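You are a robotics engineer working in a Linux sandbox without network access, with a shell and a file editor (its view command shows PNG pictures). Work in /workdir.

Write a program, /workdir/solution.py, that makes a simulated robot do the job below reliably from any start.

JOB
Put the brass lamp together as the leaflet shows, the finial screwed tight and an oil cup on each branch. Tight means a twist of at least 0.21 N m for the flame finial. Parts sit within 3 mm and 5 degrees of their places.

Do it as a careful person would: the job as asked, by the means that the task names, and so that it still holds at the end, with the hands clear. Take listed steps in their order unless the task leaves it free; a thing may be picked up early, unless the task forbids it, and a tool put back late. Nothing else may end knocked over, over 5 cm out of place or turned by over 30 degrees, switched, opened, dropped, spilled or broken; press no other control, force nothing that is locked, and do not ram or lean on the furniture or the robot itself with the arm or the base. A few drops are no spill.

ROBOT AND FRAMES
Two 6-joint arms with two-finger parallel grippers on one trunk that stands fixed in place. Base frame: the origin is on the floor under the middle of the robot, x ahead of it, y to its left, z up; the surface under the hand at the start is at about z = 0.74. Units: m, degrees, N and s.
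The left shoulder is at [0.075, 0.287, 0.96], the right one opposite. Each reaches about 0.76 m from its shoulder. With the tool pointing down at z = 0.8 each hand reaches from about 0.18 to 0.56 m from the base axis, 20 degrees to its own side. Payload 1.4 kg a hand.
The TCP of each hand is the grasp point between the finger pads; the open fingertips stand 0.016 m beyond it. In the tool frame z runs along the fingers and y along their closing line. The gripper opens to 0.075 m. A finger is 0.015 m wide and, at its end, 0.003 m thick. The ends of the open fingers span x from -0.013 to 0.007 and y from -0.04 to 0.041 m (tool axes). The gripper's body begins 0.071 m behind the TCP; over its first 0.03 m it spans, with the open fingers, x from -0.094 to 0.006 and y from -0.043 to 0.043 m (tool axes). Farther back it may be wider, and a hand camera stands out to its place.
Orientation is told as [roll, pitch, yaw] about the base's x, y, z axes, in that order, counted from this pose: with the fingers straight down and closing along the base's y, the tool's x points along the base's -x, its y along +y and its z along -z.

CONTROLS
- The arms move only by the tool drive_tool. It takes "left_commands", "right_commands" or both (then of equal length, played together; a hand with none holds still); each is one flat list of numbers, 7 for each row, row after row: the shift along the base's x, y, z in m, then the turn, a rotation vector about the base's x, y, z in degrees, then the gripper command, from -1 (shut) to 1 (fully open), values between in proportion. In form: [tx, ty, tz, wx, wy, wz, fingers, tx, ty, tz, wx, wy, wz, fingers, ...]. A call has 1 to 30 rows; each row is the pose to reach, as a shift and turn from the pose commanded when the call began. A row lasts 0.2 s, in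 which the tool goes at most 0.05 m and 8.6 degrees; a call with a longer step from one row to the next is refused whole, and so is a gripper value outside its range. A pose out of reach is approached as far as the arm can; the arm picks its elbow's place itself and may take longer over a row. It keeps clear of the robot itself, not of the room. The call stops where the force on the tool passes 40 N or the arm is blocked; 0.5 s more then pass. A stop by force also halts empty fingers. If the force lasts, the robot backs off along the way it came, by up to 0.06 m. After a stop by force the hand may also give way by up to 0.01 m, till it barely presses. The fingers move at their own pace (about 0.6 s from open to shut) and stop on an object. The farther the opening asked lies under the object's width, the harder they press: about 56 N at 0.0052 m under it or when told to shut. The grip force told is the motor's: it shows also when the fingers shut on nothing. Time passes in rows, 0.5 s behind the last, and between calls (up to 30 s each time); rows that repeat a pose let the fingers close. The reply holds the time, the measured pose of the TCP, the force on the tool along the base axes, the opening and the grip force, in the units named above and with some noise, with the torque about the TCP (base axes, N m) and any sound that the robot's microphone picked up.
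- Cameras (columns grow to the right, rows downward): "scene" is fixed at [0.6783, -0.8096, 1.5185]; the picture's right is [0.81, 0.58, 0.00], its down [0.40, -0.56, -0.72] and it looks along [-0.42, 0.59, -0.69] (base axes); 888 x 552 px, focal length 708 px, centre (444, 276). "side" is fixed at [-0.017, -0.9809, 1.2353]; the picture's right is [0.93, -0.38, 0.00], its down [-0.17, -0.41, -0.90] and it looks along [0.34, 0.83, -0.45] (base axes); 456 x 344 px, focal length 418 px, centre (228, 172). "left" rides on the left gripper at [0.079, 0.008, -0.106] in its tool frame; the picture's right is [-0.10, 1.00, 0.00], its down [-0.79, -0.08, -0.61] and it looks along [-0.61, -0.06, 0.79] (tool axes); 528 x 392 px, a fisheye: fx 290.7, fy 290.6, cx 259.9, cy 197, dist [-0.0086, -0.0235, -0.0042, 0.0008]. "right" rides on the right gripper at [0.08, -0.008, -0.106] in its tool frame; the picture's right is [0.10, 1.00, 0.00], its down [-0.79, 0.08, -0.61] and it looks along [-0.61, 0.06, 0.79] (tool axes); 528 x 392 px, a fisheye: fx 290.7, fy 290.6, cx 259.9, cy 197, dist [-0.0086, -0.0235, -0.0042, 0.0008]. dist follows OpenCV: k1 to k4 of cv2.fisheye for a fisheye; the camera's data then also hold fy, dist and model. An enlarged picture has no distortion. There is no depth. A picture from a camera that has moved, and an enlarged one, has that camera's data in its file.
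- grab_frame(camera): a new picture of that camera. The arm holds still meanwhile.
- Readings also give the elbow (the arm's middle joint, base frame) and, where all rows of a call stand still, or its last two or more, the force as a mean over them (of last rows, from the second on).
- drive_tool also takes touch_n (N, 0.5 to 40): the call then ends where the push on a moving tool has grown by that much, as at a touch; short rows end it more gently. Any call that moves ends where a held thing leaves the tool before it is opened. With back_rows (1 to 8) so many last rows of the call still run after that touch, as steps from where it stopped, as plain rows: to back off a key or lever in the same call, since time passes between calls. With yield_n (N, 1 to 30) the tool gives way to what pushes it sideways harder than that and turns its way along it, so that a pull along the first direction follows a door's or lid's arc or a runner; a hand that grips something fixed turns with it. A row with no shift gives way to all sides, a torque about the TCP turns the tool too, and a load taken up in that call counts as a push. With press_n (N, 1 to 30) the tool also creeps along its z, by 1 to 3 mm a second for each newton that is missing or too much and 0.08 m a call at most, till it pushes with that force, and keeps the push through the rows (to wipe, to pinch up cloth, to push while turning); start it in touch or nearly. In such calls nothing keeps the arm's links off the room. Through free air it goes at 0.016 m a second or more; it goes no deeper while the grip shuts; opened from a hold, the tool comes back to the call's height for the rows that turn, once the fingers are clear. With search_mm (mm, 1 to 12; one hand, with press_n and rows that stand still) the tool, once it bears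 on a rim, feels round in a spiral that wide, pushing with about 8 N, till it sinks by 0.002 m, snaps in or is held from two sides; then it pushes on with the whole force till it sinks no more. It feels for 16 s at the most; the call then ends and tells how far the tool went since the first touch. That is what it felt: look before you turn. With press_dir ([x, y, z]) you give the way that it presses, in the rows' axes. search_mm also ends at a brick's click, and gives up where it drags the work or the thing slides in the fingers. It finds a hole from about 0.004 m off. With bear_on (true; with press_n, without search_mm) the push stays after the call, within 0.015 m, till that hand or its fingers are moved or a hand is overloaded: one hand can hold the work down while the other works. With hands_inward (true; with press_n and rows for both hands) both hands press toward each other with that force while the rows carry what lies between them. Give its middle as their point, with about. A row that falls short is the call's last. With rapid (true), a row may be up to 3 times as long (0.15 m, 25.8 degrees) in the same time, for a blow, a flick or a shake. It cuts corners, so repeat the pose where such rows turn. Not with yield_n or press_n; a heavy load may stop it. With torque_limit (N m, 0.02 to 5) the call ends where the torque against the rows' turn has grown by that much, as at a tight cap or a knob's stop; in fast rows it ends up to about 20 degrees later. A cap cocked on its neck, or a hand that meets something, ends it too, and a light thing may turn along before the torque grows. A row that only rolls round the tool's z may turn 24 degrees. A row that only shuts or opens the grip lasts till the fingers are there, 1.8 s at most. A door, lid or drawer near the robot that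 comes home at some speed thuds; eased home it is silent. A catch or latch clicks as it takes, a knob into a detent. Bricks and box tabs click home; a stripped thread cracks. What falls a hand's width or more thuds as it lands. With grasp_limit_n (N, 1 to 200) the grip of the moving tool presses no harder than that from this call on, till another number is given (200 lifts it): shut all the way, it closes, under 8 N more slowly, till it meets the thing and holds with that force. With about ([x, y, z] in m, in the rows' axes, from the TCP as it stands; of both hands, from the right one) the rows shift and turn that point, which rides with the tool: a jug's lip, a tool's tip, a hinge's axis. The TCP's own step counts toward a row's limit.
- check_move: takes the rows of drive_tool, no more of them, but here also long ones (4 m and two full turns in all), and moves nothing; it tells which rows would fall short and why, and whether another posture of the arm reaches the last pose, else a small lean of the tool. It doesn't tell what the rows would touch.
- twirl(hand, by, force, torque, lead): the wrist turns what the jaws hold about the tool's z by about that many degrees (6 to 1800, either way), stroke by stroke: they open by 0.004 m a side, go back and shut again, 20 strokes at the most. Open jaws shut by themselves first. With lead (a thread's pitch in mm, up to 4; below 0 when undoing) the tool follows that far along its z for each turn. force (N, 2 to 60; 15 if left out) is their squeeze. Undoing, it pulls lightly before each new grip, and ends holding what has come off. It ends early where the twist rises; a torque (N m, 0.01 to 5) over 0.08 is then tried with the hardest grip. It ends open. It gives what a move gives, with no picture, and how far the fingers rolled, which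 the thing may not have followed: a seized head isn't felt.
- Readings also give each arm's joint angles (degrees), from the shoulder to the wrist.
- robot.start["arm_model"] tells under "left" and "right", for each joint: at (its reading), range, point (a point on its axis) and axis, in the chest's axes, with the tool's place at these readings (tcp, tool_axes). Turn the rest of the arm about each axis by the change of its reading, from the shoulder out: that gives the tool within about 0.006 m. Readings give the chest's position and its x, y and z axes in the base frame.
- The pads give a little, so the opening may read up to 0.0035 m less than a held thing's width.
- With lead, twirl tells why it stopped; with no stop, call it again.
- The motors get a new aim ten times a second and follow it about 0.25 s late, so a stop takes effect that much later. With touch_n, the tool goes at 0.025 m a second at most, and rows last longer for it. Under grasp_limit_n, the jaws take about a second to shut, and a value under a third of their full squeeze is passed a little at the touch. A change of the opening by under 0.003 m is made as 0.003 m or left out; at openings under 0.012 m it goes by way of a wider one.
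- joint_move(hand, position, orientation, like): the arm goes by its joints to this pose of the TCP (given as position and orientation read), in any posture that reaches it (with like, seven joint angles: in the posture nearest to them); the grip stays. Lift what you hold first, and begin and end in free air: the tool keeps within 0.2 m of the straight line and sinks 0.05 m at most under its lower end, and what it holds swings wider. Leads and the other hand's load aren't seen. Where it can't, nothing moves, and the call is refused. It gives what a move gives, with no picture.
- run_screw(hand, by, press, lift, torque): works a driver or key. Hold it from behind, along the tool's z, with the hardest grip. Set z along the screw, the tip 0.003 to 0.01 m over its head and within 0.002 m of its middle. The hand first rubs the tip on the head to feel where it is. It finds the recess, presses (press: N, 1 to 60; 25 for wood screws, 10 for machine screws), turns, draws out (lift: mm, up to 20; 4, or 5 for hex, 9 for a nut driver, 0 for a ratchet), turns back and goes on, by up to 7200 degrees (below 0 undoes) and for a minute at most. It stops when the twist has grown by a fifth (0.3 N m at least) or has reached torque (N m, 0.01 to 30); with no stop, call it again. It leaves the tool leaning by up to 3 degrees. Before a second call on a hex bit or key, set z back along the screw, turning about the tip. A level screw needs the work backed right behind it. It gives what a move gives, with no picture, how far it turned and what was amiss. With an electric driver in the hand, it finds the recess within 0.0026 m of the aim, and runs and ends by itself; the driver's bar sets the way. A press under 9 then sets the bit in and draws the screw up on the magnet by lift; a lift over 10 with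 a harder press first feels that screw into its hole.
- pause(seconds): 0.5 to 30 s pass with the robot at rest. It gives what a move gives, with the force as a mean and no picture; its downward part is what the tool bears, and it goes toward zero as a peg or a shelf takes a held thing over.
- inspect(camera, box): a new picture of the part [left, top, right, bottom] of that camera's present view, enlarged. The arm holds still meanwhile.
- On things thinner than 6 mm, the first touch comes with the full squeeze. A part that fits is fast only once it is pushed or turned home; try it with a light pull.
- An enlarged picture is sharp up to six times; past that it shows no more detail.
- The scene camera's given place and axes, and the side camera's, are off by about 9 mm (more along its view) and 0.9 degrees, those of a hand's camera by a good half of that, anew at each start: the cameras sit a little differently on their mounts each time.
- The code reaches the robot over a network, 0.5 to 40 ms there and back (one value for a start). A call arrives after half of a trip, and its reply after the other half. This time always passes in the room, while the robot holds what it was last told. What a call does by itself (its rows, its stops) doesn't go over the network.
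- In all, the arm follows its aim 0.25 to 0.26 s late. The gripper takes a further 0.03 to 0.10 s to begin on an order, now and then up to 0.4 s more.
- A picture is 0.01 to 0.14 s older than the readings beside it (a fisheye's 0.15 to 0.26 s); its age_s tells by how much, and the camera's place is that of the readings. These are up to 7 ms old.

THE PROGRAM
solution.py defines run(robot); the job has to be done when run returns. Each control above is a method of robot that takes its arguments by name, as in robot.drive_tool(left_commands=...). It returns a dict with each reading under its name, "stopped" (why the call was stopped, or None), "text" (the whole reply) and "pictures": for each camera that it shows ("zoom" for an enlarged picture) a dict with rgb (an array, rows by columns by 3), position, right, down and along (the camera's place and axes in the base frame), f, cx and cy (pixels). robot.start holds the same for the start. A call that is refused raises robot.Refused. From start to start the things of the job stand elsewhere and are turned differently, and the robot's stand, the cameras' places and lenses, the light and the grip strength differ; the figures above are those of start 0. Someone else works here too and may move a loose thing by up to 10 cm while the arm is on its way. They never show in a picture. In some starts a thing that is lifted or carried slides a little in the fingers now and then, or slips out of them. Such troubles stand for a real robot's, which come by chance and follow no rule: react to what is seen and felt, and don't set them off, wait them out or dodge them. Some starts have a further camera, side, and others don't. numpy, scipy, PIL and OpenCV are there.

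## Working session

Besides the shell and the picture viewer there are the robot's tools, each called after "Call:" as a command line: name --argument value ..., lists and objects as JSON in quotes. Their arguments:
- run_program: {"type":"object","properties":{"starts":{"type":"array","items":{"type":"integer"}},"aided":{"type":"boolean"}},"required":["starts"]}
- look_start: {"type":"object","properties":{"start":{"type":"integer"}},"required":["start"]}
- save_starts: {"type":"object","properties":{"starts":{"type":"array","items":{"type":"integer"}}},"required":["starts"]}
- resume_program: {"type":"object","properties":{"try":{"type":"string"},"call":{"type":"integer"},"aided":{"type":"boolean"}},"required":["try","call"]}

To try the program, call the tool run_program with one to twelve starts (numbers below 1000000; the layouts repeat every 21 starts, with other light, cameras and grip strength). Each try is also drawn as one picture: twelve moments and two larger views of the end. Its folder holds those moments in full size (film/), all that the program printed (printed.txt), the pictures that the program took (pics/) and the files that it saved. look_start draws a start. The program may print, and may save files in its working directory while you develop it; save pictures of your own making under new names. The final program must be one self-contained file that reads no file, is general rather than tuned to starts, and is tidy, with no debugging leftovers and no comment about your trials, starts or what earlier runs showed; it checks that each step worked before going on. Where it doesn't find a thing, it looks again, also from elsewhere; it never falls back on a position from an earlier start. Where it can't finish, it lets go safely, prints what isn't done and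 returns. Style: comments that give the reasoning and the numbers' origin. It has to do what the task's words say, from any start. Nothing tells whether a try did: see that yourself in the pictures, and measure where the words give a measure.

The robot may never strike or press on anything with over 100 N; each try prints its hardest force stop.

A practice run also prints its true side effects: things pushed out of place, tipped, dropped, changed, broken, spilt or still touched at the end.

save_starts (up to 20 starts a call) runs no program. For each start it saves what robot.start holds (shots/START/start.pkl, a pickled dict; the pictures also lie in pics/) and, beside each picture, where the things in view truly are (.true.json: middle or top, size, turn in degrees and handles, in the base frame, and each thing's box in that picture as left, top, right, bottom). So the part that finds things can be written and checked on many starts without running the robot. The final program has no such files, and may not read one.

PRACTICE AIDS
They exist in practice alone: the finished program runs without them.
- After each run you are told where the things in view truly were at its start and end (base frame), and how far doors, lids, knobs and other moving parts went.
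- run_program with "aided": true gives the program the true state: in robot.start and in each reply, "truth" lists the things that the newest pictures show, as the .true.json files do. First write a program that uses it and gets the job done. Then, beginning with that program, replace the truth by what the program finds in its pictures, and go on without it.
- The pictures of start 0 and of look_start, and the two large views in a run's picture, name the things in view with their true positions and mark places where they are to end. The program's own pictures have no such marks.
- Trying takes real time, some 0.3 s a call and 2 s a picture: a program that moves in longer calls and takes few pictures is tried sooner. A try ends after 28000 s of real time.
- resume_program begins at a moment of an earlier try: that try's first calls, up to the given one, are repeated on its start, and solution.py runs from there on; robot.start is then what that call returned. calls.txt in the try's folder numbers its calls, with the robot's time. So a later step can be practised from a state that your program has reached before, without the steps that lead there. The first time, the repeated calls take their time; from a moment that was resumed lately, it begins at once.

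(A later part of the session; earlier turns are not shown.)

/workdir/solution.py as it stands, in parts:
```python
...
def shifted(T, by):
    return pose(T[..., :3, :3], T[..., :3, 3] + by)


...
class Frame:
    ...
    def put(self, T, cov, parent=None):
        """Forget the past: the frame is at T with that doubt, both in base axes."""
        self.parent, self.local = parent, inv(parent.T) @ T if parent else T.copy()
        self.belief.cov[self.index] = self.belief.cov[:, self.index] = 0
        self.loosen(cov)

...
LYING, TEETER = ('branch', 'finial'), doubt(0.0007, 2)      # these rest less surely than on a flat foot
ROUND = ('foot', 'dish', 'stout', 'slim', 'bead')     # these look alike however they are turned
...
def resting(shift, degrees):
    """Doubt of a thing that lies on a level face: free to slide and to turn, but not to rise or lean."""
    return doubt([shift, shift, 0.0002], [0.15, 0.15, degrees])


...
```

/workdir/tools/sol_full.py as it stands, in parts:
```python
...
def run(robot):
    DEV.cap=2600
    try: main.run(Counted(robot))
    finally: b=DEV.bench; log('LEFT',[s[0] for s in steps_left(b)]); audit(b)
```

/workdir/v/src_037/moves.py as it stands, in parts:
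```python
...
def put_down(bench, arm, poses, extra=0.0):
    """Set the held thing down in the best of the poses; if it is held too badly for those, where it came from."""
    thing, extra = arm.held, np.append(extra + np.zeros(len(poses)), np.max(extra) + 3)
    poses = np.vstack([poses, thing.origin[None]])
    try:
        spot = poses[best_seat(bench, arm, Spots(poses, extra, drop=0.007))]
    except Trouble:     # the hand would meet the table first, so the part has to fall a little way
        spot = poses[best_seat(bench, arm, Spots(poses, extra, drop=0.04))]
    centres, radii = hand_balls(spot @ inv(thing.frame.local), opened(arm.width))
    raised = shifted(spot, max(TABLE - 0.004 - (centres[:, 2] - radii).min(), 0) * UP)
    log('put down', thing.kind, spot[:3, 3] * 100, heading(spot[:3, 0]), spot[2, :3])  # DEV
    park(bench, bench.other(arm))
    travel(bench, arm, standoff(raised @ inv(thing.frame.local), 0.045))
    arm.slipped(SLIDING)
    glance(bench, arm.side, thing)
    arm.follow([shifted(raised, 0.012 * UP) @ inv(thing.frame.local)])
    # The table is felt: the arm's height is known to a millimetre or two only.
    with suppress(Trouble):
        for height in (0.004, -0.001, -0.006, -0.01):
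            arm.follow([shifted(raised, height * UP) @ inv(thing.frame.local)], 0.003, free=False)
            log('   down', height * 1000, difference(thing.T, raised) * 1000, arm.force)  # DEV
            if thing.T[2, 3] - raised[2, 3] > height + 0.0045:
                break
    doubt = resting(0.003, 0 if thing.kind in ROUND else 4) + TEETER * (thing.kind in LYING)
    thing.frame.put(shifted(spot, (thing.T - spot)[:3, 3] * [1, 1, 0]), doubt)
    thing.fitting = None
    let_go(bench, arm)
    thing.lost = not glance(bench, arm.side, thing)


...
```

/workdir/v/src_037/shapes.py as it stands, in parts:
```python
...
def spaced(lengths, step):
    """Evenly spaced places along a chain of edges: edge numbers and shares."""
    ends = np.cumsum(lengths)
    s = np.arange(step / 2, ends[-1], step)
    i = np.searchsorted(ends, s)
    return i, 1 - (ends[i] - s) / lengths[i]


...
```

View /workdir/v/a.png

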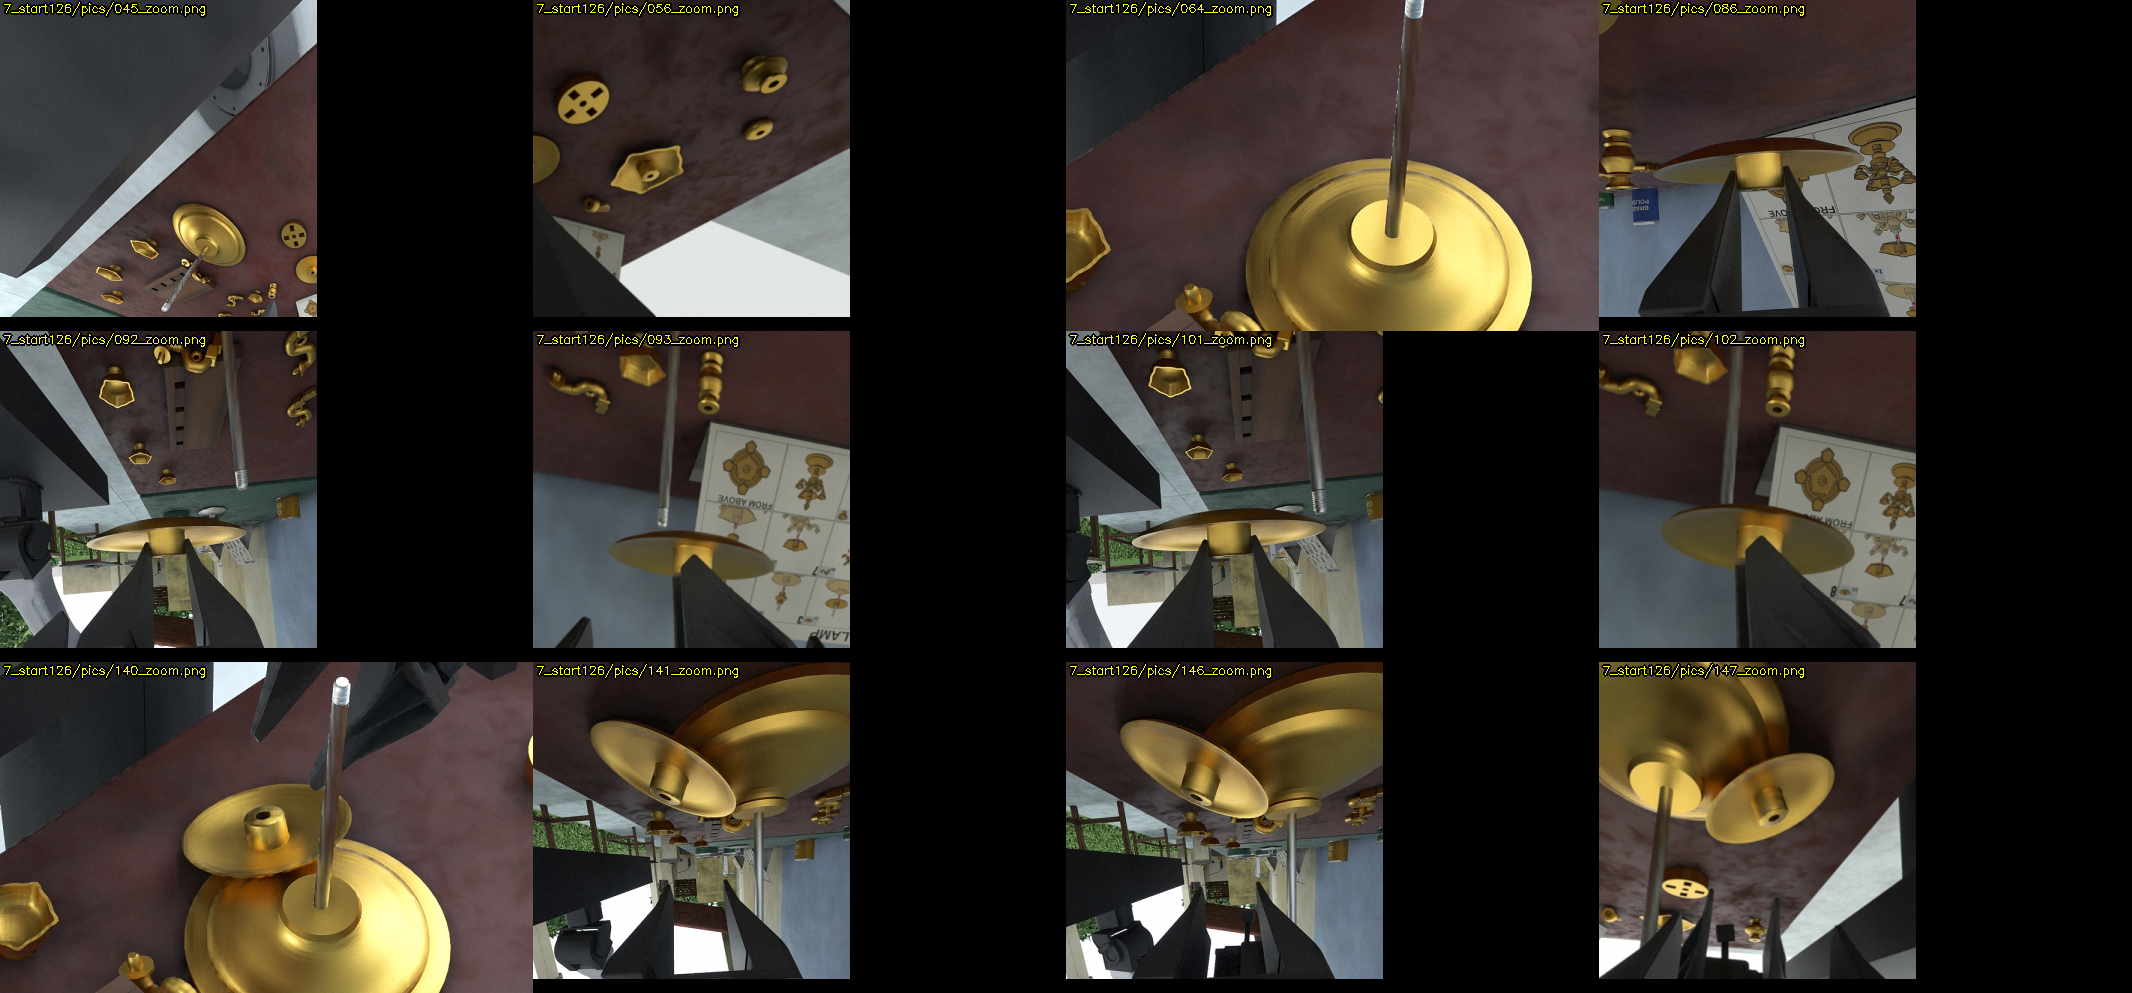

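```bash
cd /workdir; P=runs/037_start120/pics; ls $P | grep -E "_(scene|left|right).png" | head -40 | tr '\n' ' '; echo; grep -n grab_frame runs/037_start120/calls.txt | head -40 | awk '{printf "%s@%s ",$1,$2}'; cat tools/mont.py
```

```text
000_left.png 000_right.png 000_scene.png 011_left.png 015_left.png 018_right.png 021_right.png 023_scene.png 049_left.png 062_right.png 069_scene.png 097_scene.png 1001_scene.png 1007_scene.png 1012_left.png 1045_scene.png 1051_scene.png 1059_left.png 105_left.png 1118_scene.png 1165_scene.png 1207_scene.png 131_scene.png 140_left.png 1590_scene.png 1634_scene.png 1665_scene.png 1670_scene.png 1680_right.png 1758_scene.png 1763_scene.png 1767_left.png 178_scene.png 1897_scene.png 1937_scene.png 1980_scene.png 2041_scene.png 2046_scene.png 2056_right.png 2095_scene.png 
10:10@11.8 13:13@13.2 16:16@16.0 19:19@17.4 21:21@19.0 45:45@33.6 56:56@43.1 63:63@47.2 86:86@90.0 93:93@97.0 115:115@130.4 123:123@137.6 158:158@173.0 220:220@227.2 287:287@295.0 297:297@309.1 302:302@313.0 360:360@363.3 415:415@413.7 459:459@459.6 508:508@509.6 528:528@533.8 605:605@605.8 610:610@606.1 632:632@620.5 638:638@621.1 649:649@631.0 656:656@631.9 665:665@639.8 671:671@640.9 678:678@644.9 684:684@645.5 693:693@650.5 698:698@650.9 709:709@659.3 722:722@660.1 730:730@667.0 735:735@667.4 743:743@673.4 749:749@674.0 import sys, cv2, numpy as np
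def mont(files, out, cols=3, scale=1.0, labels=None):
    ims=[cv2.imread(f) if isinstance(f,str) else f for f in files]
    ims=[cv2.resize(i,None,fx=scale,fy=scale,interpolation=cv2.INTER_AREA if scale<1 else cv2.INTER_CUBIC) for i in ims]
    h=max(i.shape[0] for i in ims); w=max(i.shape[1] for i in ims)
    rows=(len(ims)+cols-1)//cols
    M=np.zeros((h*rows,w*cols,3),np.uint8)
    for k,i in enumerate(ims):
        r,c=divmod(k,cols); M[r*h:r*h+i.shape[0],c*w:c*w+i.shape[1]]=i
        lab=labels[k] if labels else (files[k][-28:] if isinstance(files[k],str) else str(k))
        cv2.putText(M,lab,(c*w+3,r*h+12),0,0.4,(0,0,0),3); cv2.putText(M,lab,(c*w+3,r*h+12),0,0.4,(0,255,255),1)
    cv2.imwrite(out,M)
if __name__=='__main__':
    mont(sys.argv[4:],sys.argv[1],int(sys.argv[2]),float(sys.argv[3]))
```

```bash
cd /workdir; P=runs/037_start120/pics; ls $P | grep png | sort -n | awk -F_ '$1>=540 && $1<=700' | tr '\n' ' '; sed -n 528,612p runs/037_start120/calls.txt | awk '{printf "%s:%s ",$1,substr($4,1,1)}'
```

```text
540_zoom.png 541_zoom.png 542_zoom.png 543_scene.png 549_zoom.png 558_zoom.png 559_zoom.png 560_zoom.png 561_zoom.png 562_zoom.png 563_scene.png 567_zoom.png 570_zoom.png 576_zoom.png 581_zoom.png 582_zoom.png 588_zoom.png 589_zoom.png 594_zoom.png 595_zoom.png 600_zoom.png 601_zoom.png 606_zoom.png 607_zoom.png 617_zoom.png 618_zoom.png 619_zoom.png 622_zoom.png 623_zoom.png 624_zoom.png 625_zoom.png 626_zoom.png 630_zoom.png 631_zoom.png 639_zoom.png 640_zoom.png 641_zoom.png 642_scene.png 643_zoom.png 644_zoom.png 645_zoom.png 646_zoom.png 647_scene.png 648_zoom.png 649_zoom.png 652_zoom.png 653_zoom.png 654_zoom.png 656_zoom.png 657_zoom.png 658_zoom.png 661_zoom.png 665_zoom.png 666_zoom.png 667_zoom.png 668_zoom.png 669_left.png 670_zoom.png 671_zoom.png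 672_zoom.png 673_zoom.png 674_zoom.png 675_scene.png 676_zoom.png 682_zoom.png 683_zoom.png 684_zoom.png 685_zoom.png 686_right.png 687_zoom.png 688_zoom.png 689_zoom.png 690_zoom.png 691_zoom.png 692_zoom.png 693_scene.png 694_zoom.png 700_zoom.png 528:g 529:d 530:c 531:d 532:i 533:c 534:d 535:i 536:c 537:d 538:d 539:c 540:d 541:i 542:c 543:d 544:c 545:d 546:i 547:i 548:c 549:d 550:c 551:d 552:i 553:i 554:c 555:d 556:c 557:d 558:i 559:i 560:c 561:d 562:c 563:d 564:i 565:i 566:c 567:d 568:c 569:d 570:i 571:i 572:c 573:d 574:c 575:d 576:c 577:d 578:d 579:c 580:d 581:i 582:i 583:i 584:c 585:d 586:i 587:i 588:i 589:i 590:i 591:c 592:d 593:i 594:i 595:d 596:c 597:d 598:c 599:d 600:c 601:d 602:i 603:i 604:i 605:g 606:i 607:i 608:i 609:i 610:g 611:i 612:i 
```

```bash
cd /workdir; P=runs/037_start120/pics; python3 tools/mont.py v/a.png 5 0.55 $P/{570,576,581,582,588,589,594,595,600,601,606,607,617,618,619,622,623,625,630,639}_zoom.png
```

```text
(no output)
```

View /workdir/v/a.png

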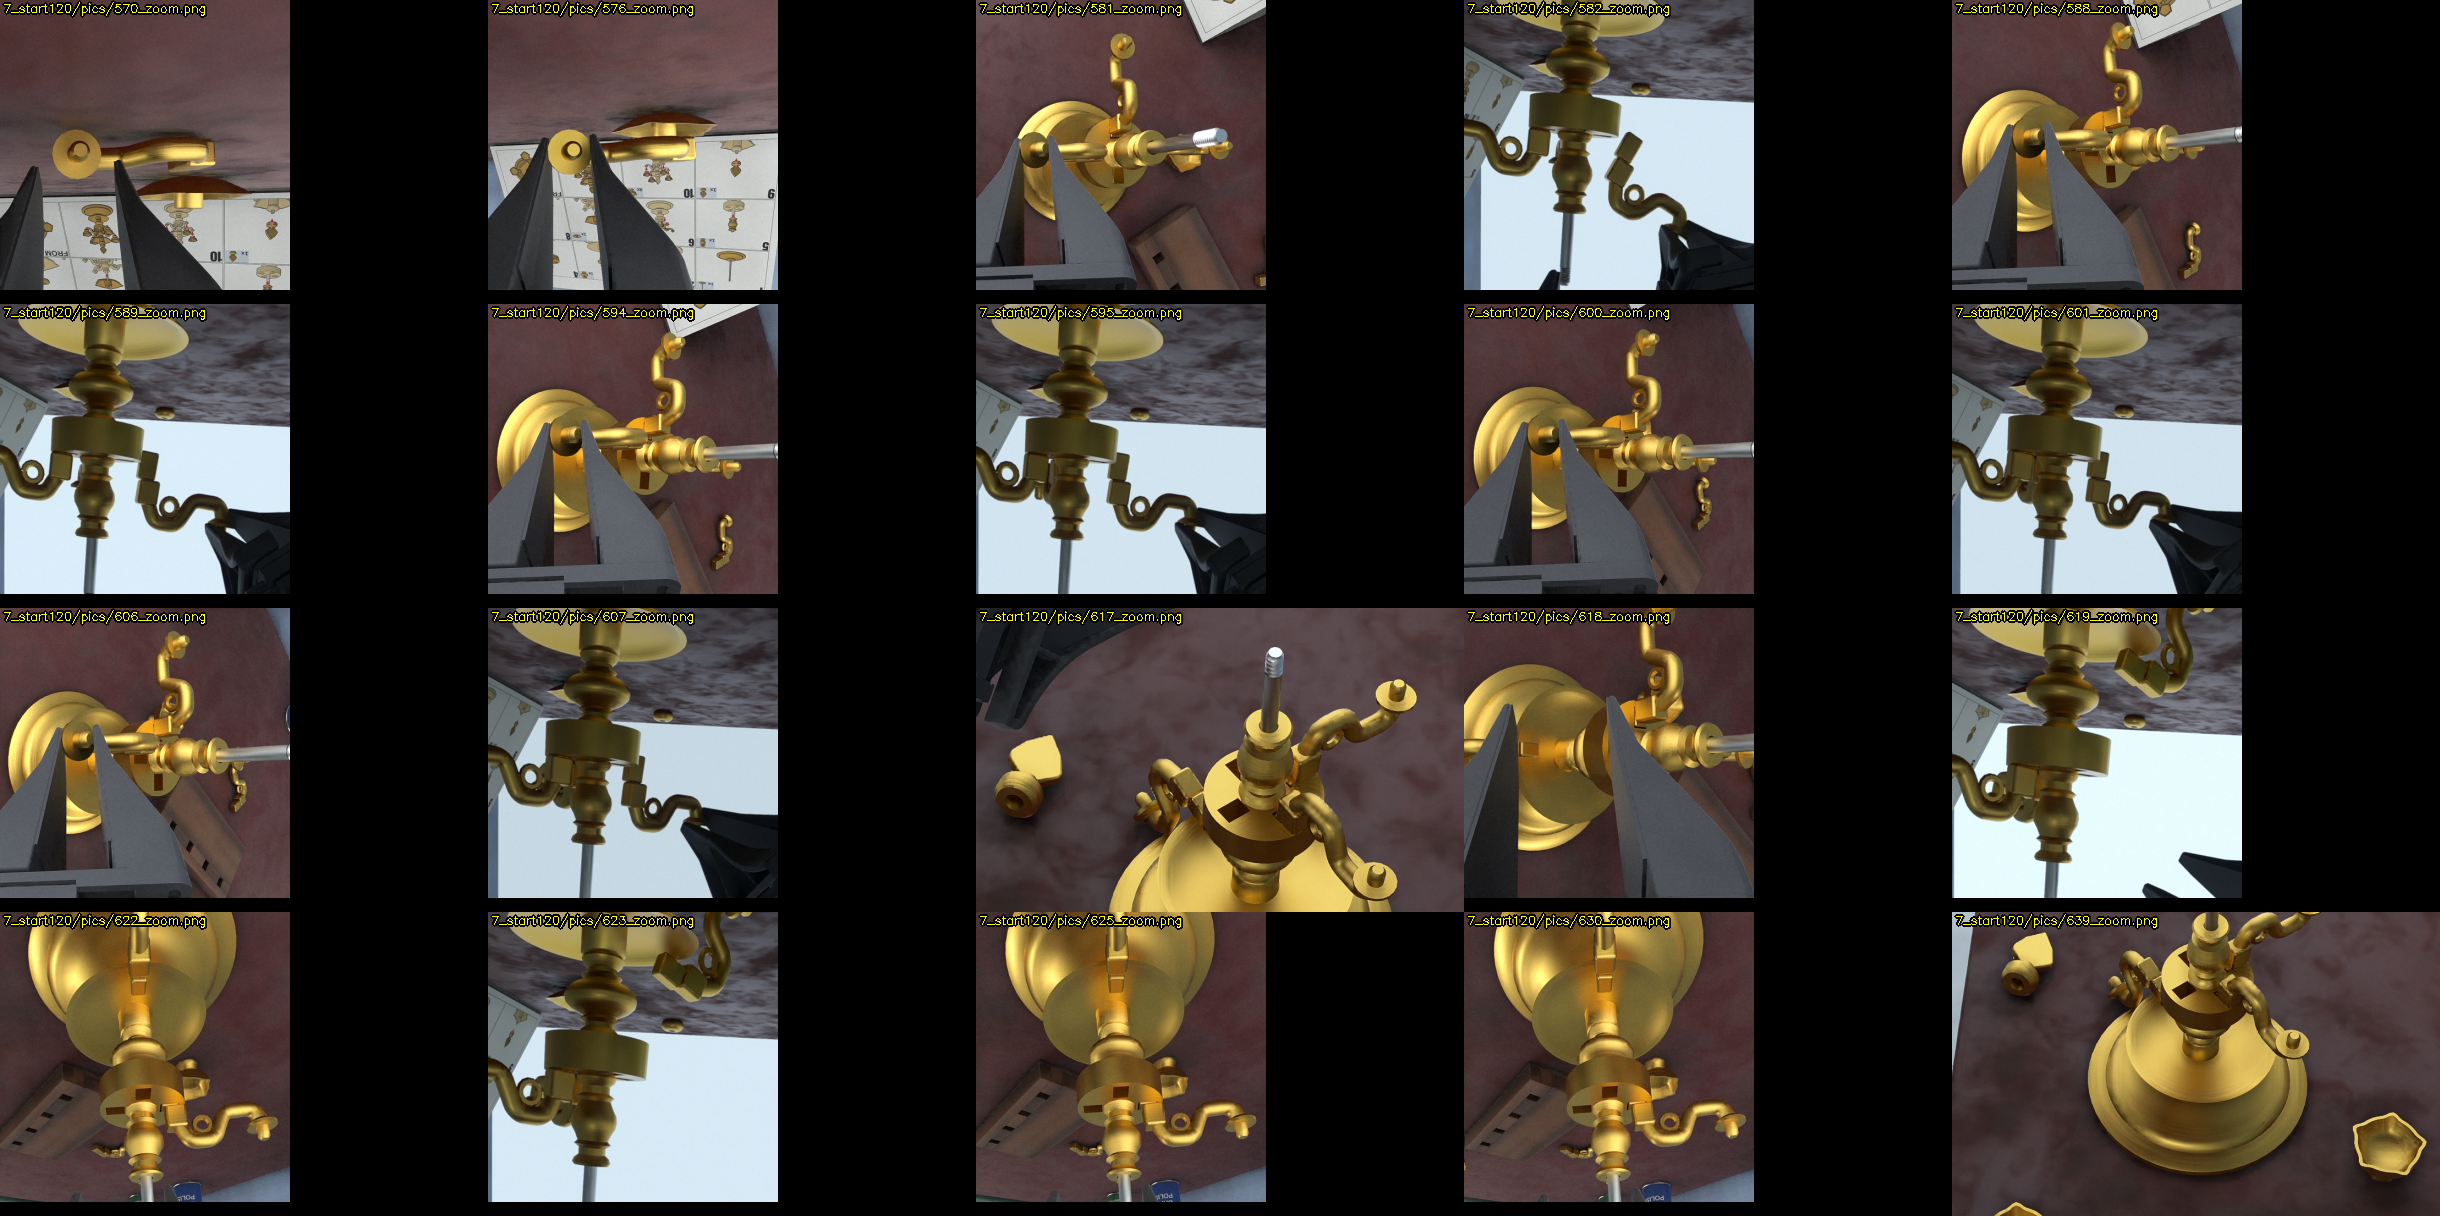

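```bash
cd /workdir; tools/ed <<'E'
sub('shapes.py',("    i = np.searchsorted(ends, s)\n","    i = np.searchsorted(ends[:-1], s)\n"))
sub('moves.py',("""    doubt = resting(0.003, 0 if thing.kind in ROUND else 4) + TEETER * (thing.kind in LYING)
    thing.frame.put(shifted(spot, (thing.T - spot)[:3, 3] * [1, 1, 0]), doubt)
""","""    cov = resting(0.003, 0 if thing.kind in ROUND else 4) + TEETER * (thing.kind in LYING)
    thing.frame.put(shifted(spot, (thing.T - spot)[:3, 3] * [1, 1, 0]), cov)
"""))
E
cat src/dev.py; cat src/exp.py | head -120; sed 's/DEV.cap=2600/DEV.cap=640 if "120" in os.getcwd() else 140/' tools/sol_full.py > solution.py; cat solution.py
```

```text
import os, time, cv2, numpy as np
np.set_printoptions(precision=1, suppress=True, linewidth=170)
class DEV:
    f = None; cap = 1e9; n = 0; calls = 0; on = True; t0 = time.time(); pics = True; dump = False
def log(*a):
    if not DEV.on: return
    if DEV.f is None: DEV.f = open('log.txt', 'w')
    print('%4d' % DEV.calls, *[round(float(x), 2) if isinstance(x, (float, np.floating)) else x for x in a], file=DEV.f, flush=True)
def show(t, name, need):
    if not DEV.on: return
    DEV.n += 1
    d = (t.T[:3, 3] - t.guess[:3, 3]) * 1000
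    log('   fit#%d %s %s q %.2f sur %.0f share %.2f' % (DEV.n, getattr(t.view, 'name', ''), name, t.quality, t.surprise, t.share), d, '' if t.worth >= need else 'REJECTED')
    if DEV.dump==2 and t.view.dist is None and name!='jaws' and t.scale>2500:
        import pickle; os.makedirs('dump',exist_ok=True); v=t.view
        pickle.dump(dict(name=name,png=cv2.imencode('.png',v.rgb)[1],f=v.f,c=v.c,C=t.camera,T=t.T,q=t.quality,cam=v.name,solids=getattr(t.hidden,'solids',None)),open('dump/%04d.pkl'%DEV.n,'wb'))
    if not DEV.pics or not hasattr(t, 'px') or not len(t.px): return
    import copy
    t = copy.copy(t)
    if not t.draw(): return
    t.probe(4); t.match(0)
    c = (t.px.min(0) + t.px.max(0)) / 2; h = np.ptp(t.px, axis=0).max() * .7 + 8; s = 300 / (2 * h)
    im = cv2.warpAffine(t.view.rgb[:, :, ::-1].copy(), np.array([[s, 0, 150 - c[0] * s], [0, s, 150 - c[1] * s]]), (300, 300))
    for p, g, f in zip(t.px, t.gap, t.found):
        ok = f > 0.15 and abs(g) < 1 + 1.6 * t.sigma
        cv2.circle(im, tuple(np.rint(((p - c) * s + 150) * 16).astype(int)), 16, (0, 255, 0) if ok else (255, 0, 255), -1, cv2.LINE_AA, 4)
    os.makedirs('fits', exist_ok=True); cv2.imwrite('fits/%04d.jpg' % DEV.n, im, [cv2.IMWRITE_JPEG_QUALITY, 85])
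def bend(arm, behind, way, n):
    if DEV.on and os.path.exists('log.txt'):
        with open('bend.txt', 'a') as f: print(DEV.calls, arm.side, arm.held.kind if arm.holds() else 'none', n, *np.round(np.r_[arm.q, behind, way, arm.droop(arm.q)], 3), file=f)
DEV.bend = bend
from contextlib import contextmanager
@contextmanager
def suppress(E):
    try: yield
    except E as e: log('trouble passed over:', e)
class Counted:
    def __init__(self, robot): self.robot = robot; self.start = robot.start; self.Refused = robot.Refused; self.truth = robot.start.get('truth')
    def __getattr__(self, name):
        def call(**kw):
            if DEV.calls > DEV.cap: DEV.cap = 1e9; raise TimeoutError('call cap')
            r = getattr(self.robot, name)(**kw); DEV.calls += 1; self.last = r
            if 'ound' in r.get('text', ''): log('SOUND', [l for l in r['text'].split('\n') if 'ound' in l])
            return r
        return call
from main import *
import main, sys,os,pickle; sys.path.insert(0,'/workdir/tools')
from sim0 import true_pose, KEY
DEV.on=True
def alltruth(robot):
    seen={}; pics={}
    for c in ('scene','side','left','right'):
        try: r=robot.grab_frame(camera=c)
        except robot.Refused: continue
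        pics.update(r['pictures'])
        for t in r.get('truth',[]): seen[tuple(t['centre'])]=t
    return list(seen.values()),dict(robot.start,pictures=pics)
def compare_truth(b,thing,truth):
    L=[true_pose(t) for t in truth]
    if not L or thing.kind in FIXTURES: return 'at %s %.0f'%(thing.T[:3,3]*100,heading(thing.T[:3,0]))
    k,T=min(L,key=lambda x:norm(apply(x[1],SHAPE[x[0]].centre)-thing.centre))
    per=1 if k in ROUND else SYMMETRY.get(k,360)
    d=(thing.centre-apply(T,SHAPE[k].centre))*1000; yaw=wrapped(heading(thing.T[:3,0])-heading(T[:3,0]),per)
    return '%s d %s yaw %.0f up %s true %s'%('ok' if k==thing.kind and norm(d)<30 else 'WRONG '+k,d,yaw,thing.T[2,:3],T[2,:3])
def found(b,thing,view): log('FOUND',thing.kind,view.name,compare_truth(b,thing,b.robot.last.get('truth',[])))
DEV.found=found
def keep(b,view,*more):
    if not DEV.dump: return
    import gzip
    r=b.robot; b.robot=None; L=b.lenses; b.lenses=None; lens=[a.lens for a in b.arms]; lv=view.levels; view.levels=[]; rgb=view.rgb; view.rgb=cv2.imencode('.png',rgb)[1]
    for a in b.arms: a.lens=None
    for t in b.things: t.shape=t.shapes=None
    os.makedirs('keep',exist_ok=True); pickle.dump((b,view,r.last.get('truth',[]))+more,open('keep/%s%04d.pkl'%('z' if more else 'o',DEV.calls),'wb'))
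    b.robot=r; b.lenses=L; view.levels=lv; view.rgb=rgb; reshape(b)
    for a,l in zip(b.arms,lens): a.lens=l
def reshape(b):
    for a in b.arms: a.working=0.0; a.nudge(0); a.home=home_for(a.side,b.cameras['scene'].T[:3,3])
    for t in b.things: t.shape=SHAPE[t.kind]; t.shapes=[t.shape,SHAPE['rod']] if t.kind=='foot' else [t.shape]
def unkeep(f):
    out=pickle.load(open(f,'rb')); reshape(out[0]); out[1].rgb=cv2.imdecode(out[1].rgb,1); return out
DEV.keep=keep
def setup(robot):
    b=Bench(Counted(robot)); get_ready(b); return b
def audit(b):
    seen={}
    for c in b.cameras:
        for t in b.robot.grab_frame(camera=c).get('truth',[]): seen[tuple(t['centre'])]=t
    for t in b.things: log('AUDIT',t.kind,'LOST' if t.lost else compare_truth(b,t,list(seen.values())))
def save(b,*more):
    r=b.robot; b.robot=None
    pickle.dump((b,)+more,open('ckpt_%d.pkl'%DEV.calls,'wb')); b.robot=r; log('CKPT')
def load(robot,run,call):
    import glob
    out=pickle.load(open(glob.glob('/workdir/runs/%s*/ckpt_%d.pkl'%(run,call))[0],'rb')); b=out[0]
    b.robot=Counted(robot); DEV.calls=call
    reshape(b)
    return out if len(out)>1 else b
def tell(b,*names):
    r=b.robot.grab_frame(camera='scene')
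    for t in r.get('truth',[]):
        if KEY[t['name']] in names: log('TRUE',{k:v for k,v in t.items() if k not in('size','box','handles')})
DEV.save=save
def guarded(f):
    def run(robot):
        import traceback
        try: f(robot)
        except Exception: log('CRASH',traceback.format_exc()[-900:]); print('crash')
        import resource; log('END',time.process_time(),time.time()-DEV.t0,resource.getrusage(0).ru_maxrss>>10)
    return run
import os; os.environ['OMP_NUM_THREADS']=os.environ['OPENBLAS_NUM_THREADS']='1'
import sys; sys.path.insert(0,'/workdir/src')
from exp import *
cv2.setNumThreads(1)
@guarded
def run(robot):
    DEV.cap=640 if "120" in os.getcwd() else 140
    try: main.run(Counted(robot))
    finally: b=DEV.bench; log('LEFT',[s[0] for s in steps_left(b)]); audit(b)
```

Call:
run_program --starts '[120,126]'

```text
start 120: the program ran to its end; ended at 665 s after 644 calls; force stops 0; side effects: none; picture: runs/038_start120/film.png
truly, at the start (base frame, m): lamp foot middle [0.45, 0.09, 0.849], turned -90.0 degrees; drip dish middle [0.572, 0.279, 0.75], turned 167.0 degrees; stout lamp stem middle [0.359, 0.297, 0.76], turned 180.0 degrees; branch ring middle [0.434, 0.27, 0.749], turned -147.0 degrees; slim lamp stem middle [0.461, 0.362, 0.765], turned 51.0 degrees; star oil bowl middle [0.593, 0.427, 0.753], turned 130.0 degrees; lamp bead middle [0.53, 0.574, 0.747], turned -76.0 degrees; lamp branch middle [0.631, -0.162, 0.748], turned 67.0 degrees; small oil cup middle [0.341, -0.053, 0.754], turned -101.0 degrees; lamp branch middle [0.435, -0.085, 0.748], turned 75.0 degrees; small oil cup middle [0.574, 0.031, 0.754], turned 169.0 degrees; lamp branch middle [0.593, 0.105, 0.748], turned -176.0 degrees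; small oil cup middle [0.383, -0.166, 0.754], turned -124.0 degrees; lamp branch middle [0.689, 0.022, 0.748], turned -122.0 degrees; small oil cup middle [0.458, -0.282, 0.754], turned 75.0 degrees; flame finial middle [0.328, 0.186, 0.749], turned 162.0 degrees
truly, at the end (base frame, m): lamp foot middle [0.45, 0.09, 0.849], turned -90.0 degrees; drip dish middle [0.45, 0.09, 0.79], turned 76.0 degrees; stout lamp stem middle [0.45, 0.09, 0.82], turned 132.0 degrees; branch ring middle [0.451, 0.091, 0.849], turned 175.0 degrees; slim lamp stem middle [0.451, 0.09, 0.883], turned -156.0 degrees; star oil bowl middle [0.593, 0.427, 0.753], turned 130.0 degrees; lamp bead middle [0.53, 0.574, 0.747], turned -76.0 degrees; lamp branch middle [0.396, -0.42, 0.748], turned -3.0 degrees; small oil cup middle [0.341, -0.053, 0.754], turned -101.0 degrees; lamp branch middle [0.457, 0.141, 0.865], turned 81.0 degrees; small oil cup middle [0.574, 0.031, 0.754], turned 169.0 degrees; lamp branch middle [0.502, 0.086, 0.864], turned -5.0 degrees; small oil cup middle [0.383, -0.166, 0.754], turned -124.0 degrees; lamp branch middle [0.446, 0.039, 0.864], turned -95.0 degrees; small oil cup middle [0.458, -0.282, 0.754], turned 75.0 degrees; flame finial middle [0.328, 0.186, 0.749], turned 162.0 degrees
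Mishap in fitting a stout: the stout is not where it was.
Mishap in fitting a branch: the left arm was stopped: stopped in row 7 (left hand): the held thing left the tool; the commanded pose is now the measured one.
crash

start 126: the program ran to its end; ended at 128 s after 144 calls; force stops 0; side effects: none; picture: runs/038_start126/film.png
truly, at the start (base frame, m): lamp foot middle [0.293, -0.113, 0.849], turned 173.0 degrees; drip dish middle [0.48, 0.073, 0.75], turned -162.0 degrees; stout lamp stem middle [0.252, 0.227, 0.76], turned -108.0 degrees; branch ring middle [0.364, 0.075, 0.749], turned 166.0 degrees; slim lamp stem middle [0.486, -0.074, 0.765], turned 49.0 degrees; star oil bowl middle [0.413, 0.248, 0.753], turned -13.0 degrees; lamp bead middle [0.301, 0.322, 0.747], turned 110.0 degrees; lamp branch middle [0.587, -0.21, 0.748], turned -106.0 degrees; small oil cup middle [0.49, -0.145, 0.754], turned -30.0 degrees; lamp branch middle [0.486, -0.243, 0.748], turned -54.0 degrees; small oil cup middle [0.239, -0.256, 0.754], turned 56.0 degrees; lamp branch middle [0.335, -0.224, 0.753], turned 179.0 degrees; small oil cup middle [0.29, -0.555, 0.754], turned 54.0 degrees; lamp branch middle [0.547, -0.363, 0.748], turned -45.0 degrees; small oil cup middle [0.239, -0.427, 0.754], turned -44.0 degrees; flame finial middle [0.514, 0.255, 0.749], turned 170.0 degrees
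truly, at the end (base frame, m): lamp foot middle [0.293, -0.113, 0.849], turned 173.0 degrees; drip dish middle [0.294, -0.114, 0.79], turned 137.0 degrees; stout lamp stem middle [0.252, 0.227, 0.76], turned -108.0 degrees; branch ring middle [0.364, 0.075, 0.749], turned 166.0 degrees; slim lamp stem middle [0.486, -0.074, 0.765], turned 49.0 degrees; star oil bowl middle [0.413, 0.248, 0.753], turned -13.0 degrees; lamp bead middle [0.301, 0.322, 0.747], turned 110.0 degrees; lamp branch middle [0.587, -0.21, 0.748], turned -106.0 degrees; small oil cup middle [0.49, -0.145, 0.754], turned -30.0 degrees; lamp branch middle [0.486, -0.243, 0.748], turned -54.0 degrees; small oil cup middle [0.239, -0.256, 0.754], turned 56.0 degrees; lamp branch middle [0.335, -0.224, 0.753], turned 179.0 degrees; small oil cup middle [0.29, -0.555, 0.754], turned 54.0 degrees; lamp branch middle [0.547, -0.363, 0.748], turned -45.0 degrees; small oil cup middle [0.239, -0.427, 0.754], turned -44.0 degrees; flame finial middle [0.514, 0.255, 0.749], turned 170.0 degrees
crash
```

```bash
cd /workdir; grep -n -i "tip\b\|'rod'" src/models.py src/dims.py | head; cat runs/037_start126/pics/092_zoom.json | head -c 700; echo; sed -n 1,40p src/view.py; grep -n "def settle" -A18 src/arm.py; grep -n "def follow" -A22 src/arm.py; grep -n "def mistrust" -A12 src/arm.py
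```

```text
src/models.py:14:    s = Shape(PLAIN if name in ('rod', 'finger') else BRASS)
src/models.py:17:    elif name == 'rod':
src/models.py:67:SHAPE['tip'] = Shape(PLAIN).lathe([(4.0, 185), *DIMS['rod'][2:]], n=24).finish()
src/dims.py:8:    'rod': [(3.97, 41.0), (3.98, 205.0), (3.97, 205.2), (3.8, 217.31), (2.93, 219.0)],
{"position": [0.3114, 0.0245, 1.0137], "right": [0.9936, -0.0936, 0.0643], "down": [-0.0669, -0.0245, 0.9974], "along": [-0.0918, -0.9953, -0.0306], "f": 365.0, "cx": 281.1, "cy": 386.0, "age_s": 0.243}
from kin import *


def sample(image, px):
    """The image's values at the pixels; outside it, zero."""
    x, y = np.moveaxis(np.rint(px).astype(int), -1, 0)
    h, w = image.shape
    return image[np.clip(y, 0, h - 1), np.clip(x, 0, w - 1)] * ((x >= 0) & (x < w) & (y >= 0) & (y < h))


class View:
    """One picture with its lens."""

    def __init__(self, pic):
        self.rgb = pic['rgb']
        self.h, self.w = self.rgb.shape[:2]
        U, _, Vt = np.linalg.svd(np.stack([pic['right'], pic['down'], pic['along']], 1))
        self.read = pose(U @ Vt, pic['position'])
        self.f, self.c = pic['f'], np.array([pic['cx'], pic['cy']])
        self.dist = pic.get('dist')
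        if self.dist is None:
            self.c = self.c - 0.5
        self.levels = []

    def level(self, k):
        """The picture, smoothed against grain and halved k times."""
        while len(self.levels) <= k:
            self.levels.append(cv2.pyrDown(self.levels[-1]) if self.levels else
                               cv2.GaussianBlur(self.rgb.astype(np.float32), (0, 0), 0.8))
        return self.levels[k]

    def project(self, P):
        """Pixels of points given in the camera's axes."""
        if self.dist is None:
            return P[..., :2] / np.maximum(P[..., 2:], 1e-3) * self.f + self.c
        r = np.hypot(P[..., 0], P[..., 1]) + 1e-9
        a = np.minimum(np.arctan2(r, P[..., 2]), 1.45)
        k, b = self.dist, a * a
        return P[..., :2] * (self.f * a * (1 + b * (k[0] + b * (k[1] + b * (k[2] + b * k[3])))) / r)[..., None] + self.c

259:    def settle(self, T, within, tries=4):
260-        """Go to a pose close by, and again if the tool is not within so many m of it.
261-
262-        A tool that stays well off touches something: what it falls short by is then no sag to be learned."""
263-        sag, misses = self.sag, [np.inf]
264-        for _ in range(tries):
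265-            error = difference(T, self.T)
266-            if norm(error[:3]) < within and norm(error[3:]) < 0.008 + within * 4:
267-                return
268-            self.follow([T])
269-            misses.append(norm(difference(T, self.T)[:3]))
270-            if min(misses[-2:]) > 0.003 and misses[-1] > 0.75 * misses[-2]:
271-                self.sag = sag
272-                log('      blocked', difference(T, self.T) * 1000, self.force)  # DEV
273-                return
274-            log('      settle', difference(T, self.T) * 1000, self.sag * 1000)  # DEV
275-
276-    def holds(self):
277-        """Whether the fingers still stand about as far apart as when they took the thing."""
252:    def follow(self, poses, pace=0.015, free=True):
253-        """Go straight from one true pose to the next, at most pace (m) in a row."""
254-        q, room = self.reach(np.array(between([self.T, *poses], pace, 330 * pace)))
255-        if room.min() < min(-2, self.reach(self.T)[1] - 0.5):
256-            raise Trouble(f'a pose is out of the {self.side} arm\'s reach')
257-        self.steer(q, free)
258-
259-    def settle(self, T, within, tries=4):
260-        """Go to a pose close by, and again if the tool is not within so many m of it.
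261-
262-        A tool that stays well off touches something: what it falls short by is then no sag to be learned."""
263-        sag, misses = self.sag, [np.inf]
264-        for _ in range(tries):
265-            error = difference(T, self.T)
266-            if norm(error[:3]) < within and norm(error[3:]) < 0.008 + within * 4:
267-                return
268-            self.follow([T])
269-            misses.append(norm(difference(T, self.T)[:3]))
270-            if min(misses[-2:]) > 0.003 and misses[-1] > 0.75 * misses[-2]:
271-                self.sag = sag
272-                log('      blocked', difference(T, self.T) * 1000, self.force)  # DEV
273-                return
274-            log('      settle', difference(T, self.T) * 1000, self.sag * 1000)  # DEV
144:    def mistrust(self, share):
145-        """Add a share of the doubt that there is about the arm's errors at the start."""
146-        self.bench.belief.cov[self.index, self.index] += share * arm_errors()[1]
147-
148-    def loosen(self, cov):
149-        self.bench.belief.cov[self.loose, self.loose] += cov
150-
151-    def note(self, reply):
152-        """Take in a reading. What was learned of the sag and play fades over about 0.1 m or 30 degrees."""
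153-        self.width, self.force = reply[self.side + '_grip_width'], np.array(reply[self.side + '_contact_force'])
154-        self.twist = reply[self.side + '_ft_torque'][2]
155-        self.q = inverse(self.side, read_pose(reply, self.side))[0]
156-        self.give = self.GIVE * np.clip(self.q - inverse(self.side, self.command)[0], -4, 4)
```

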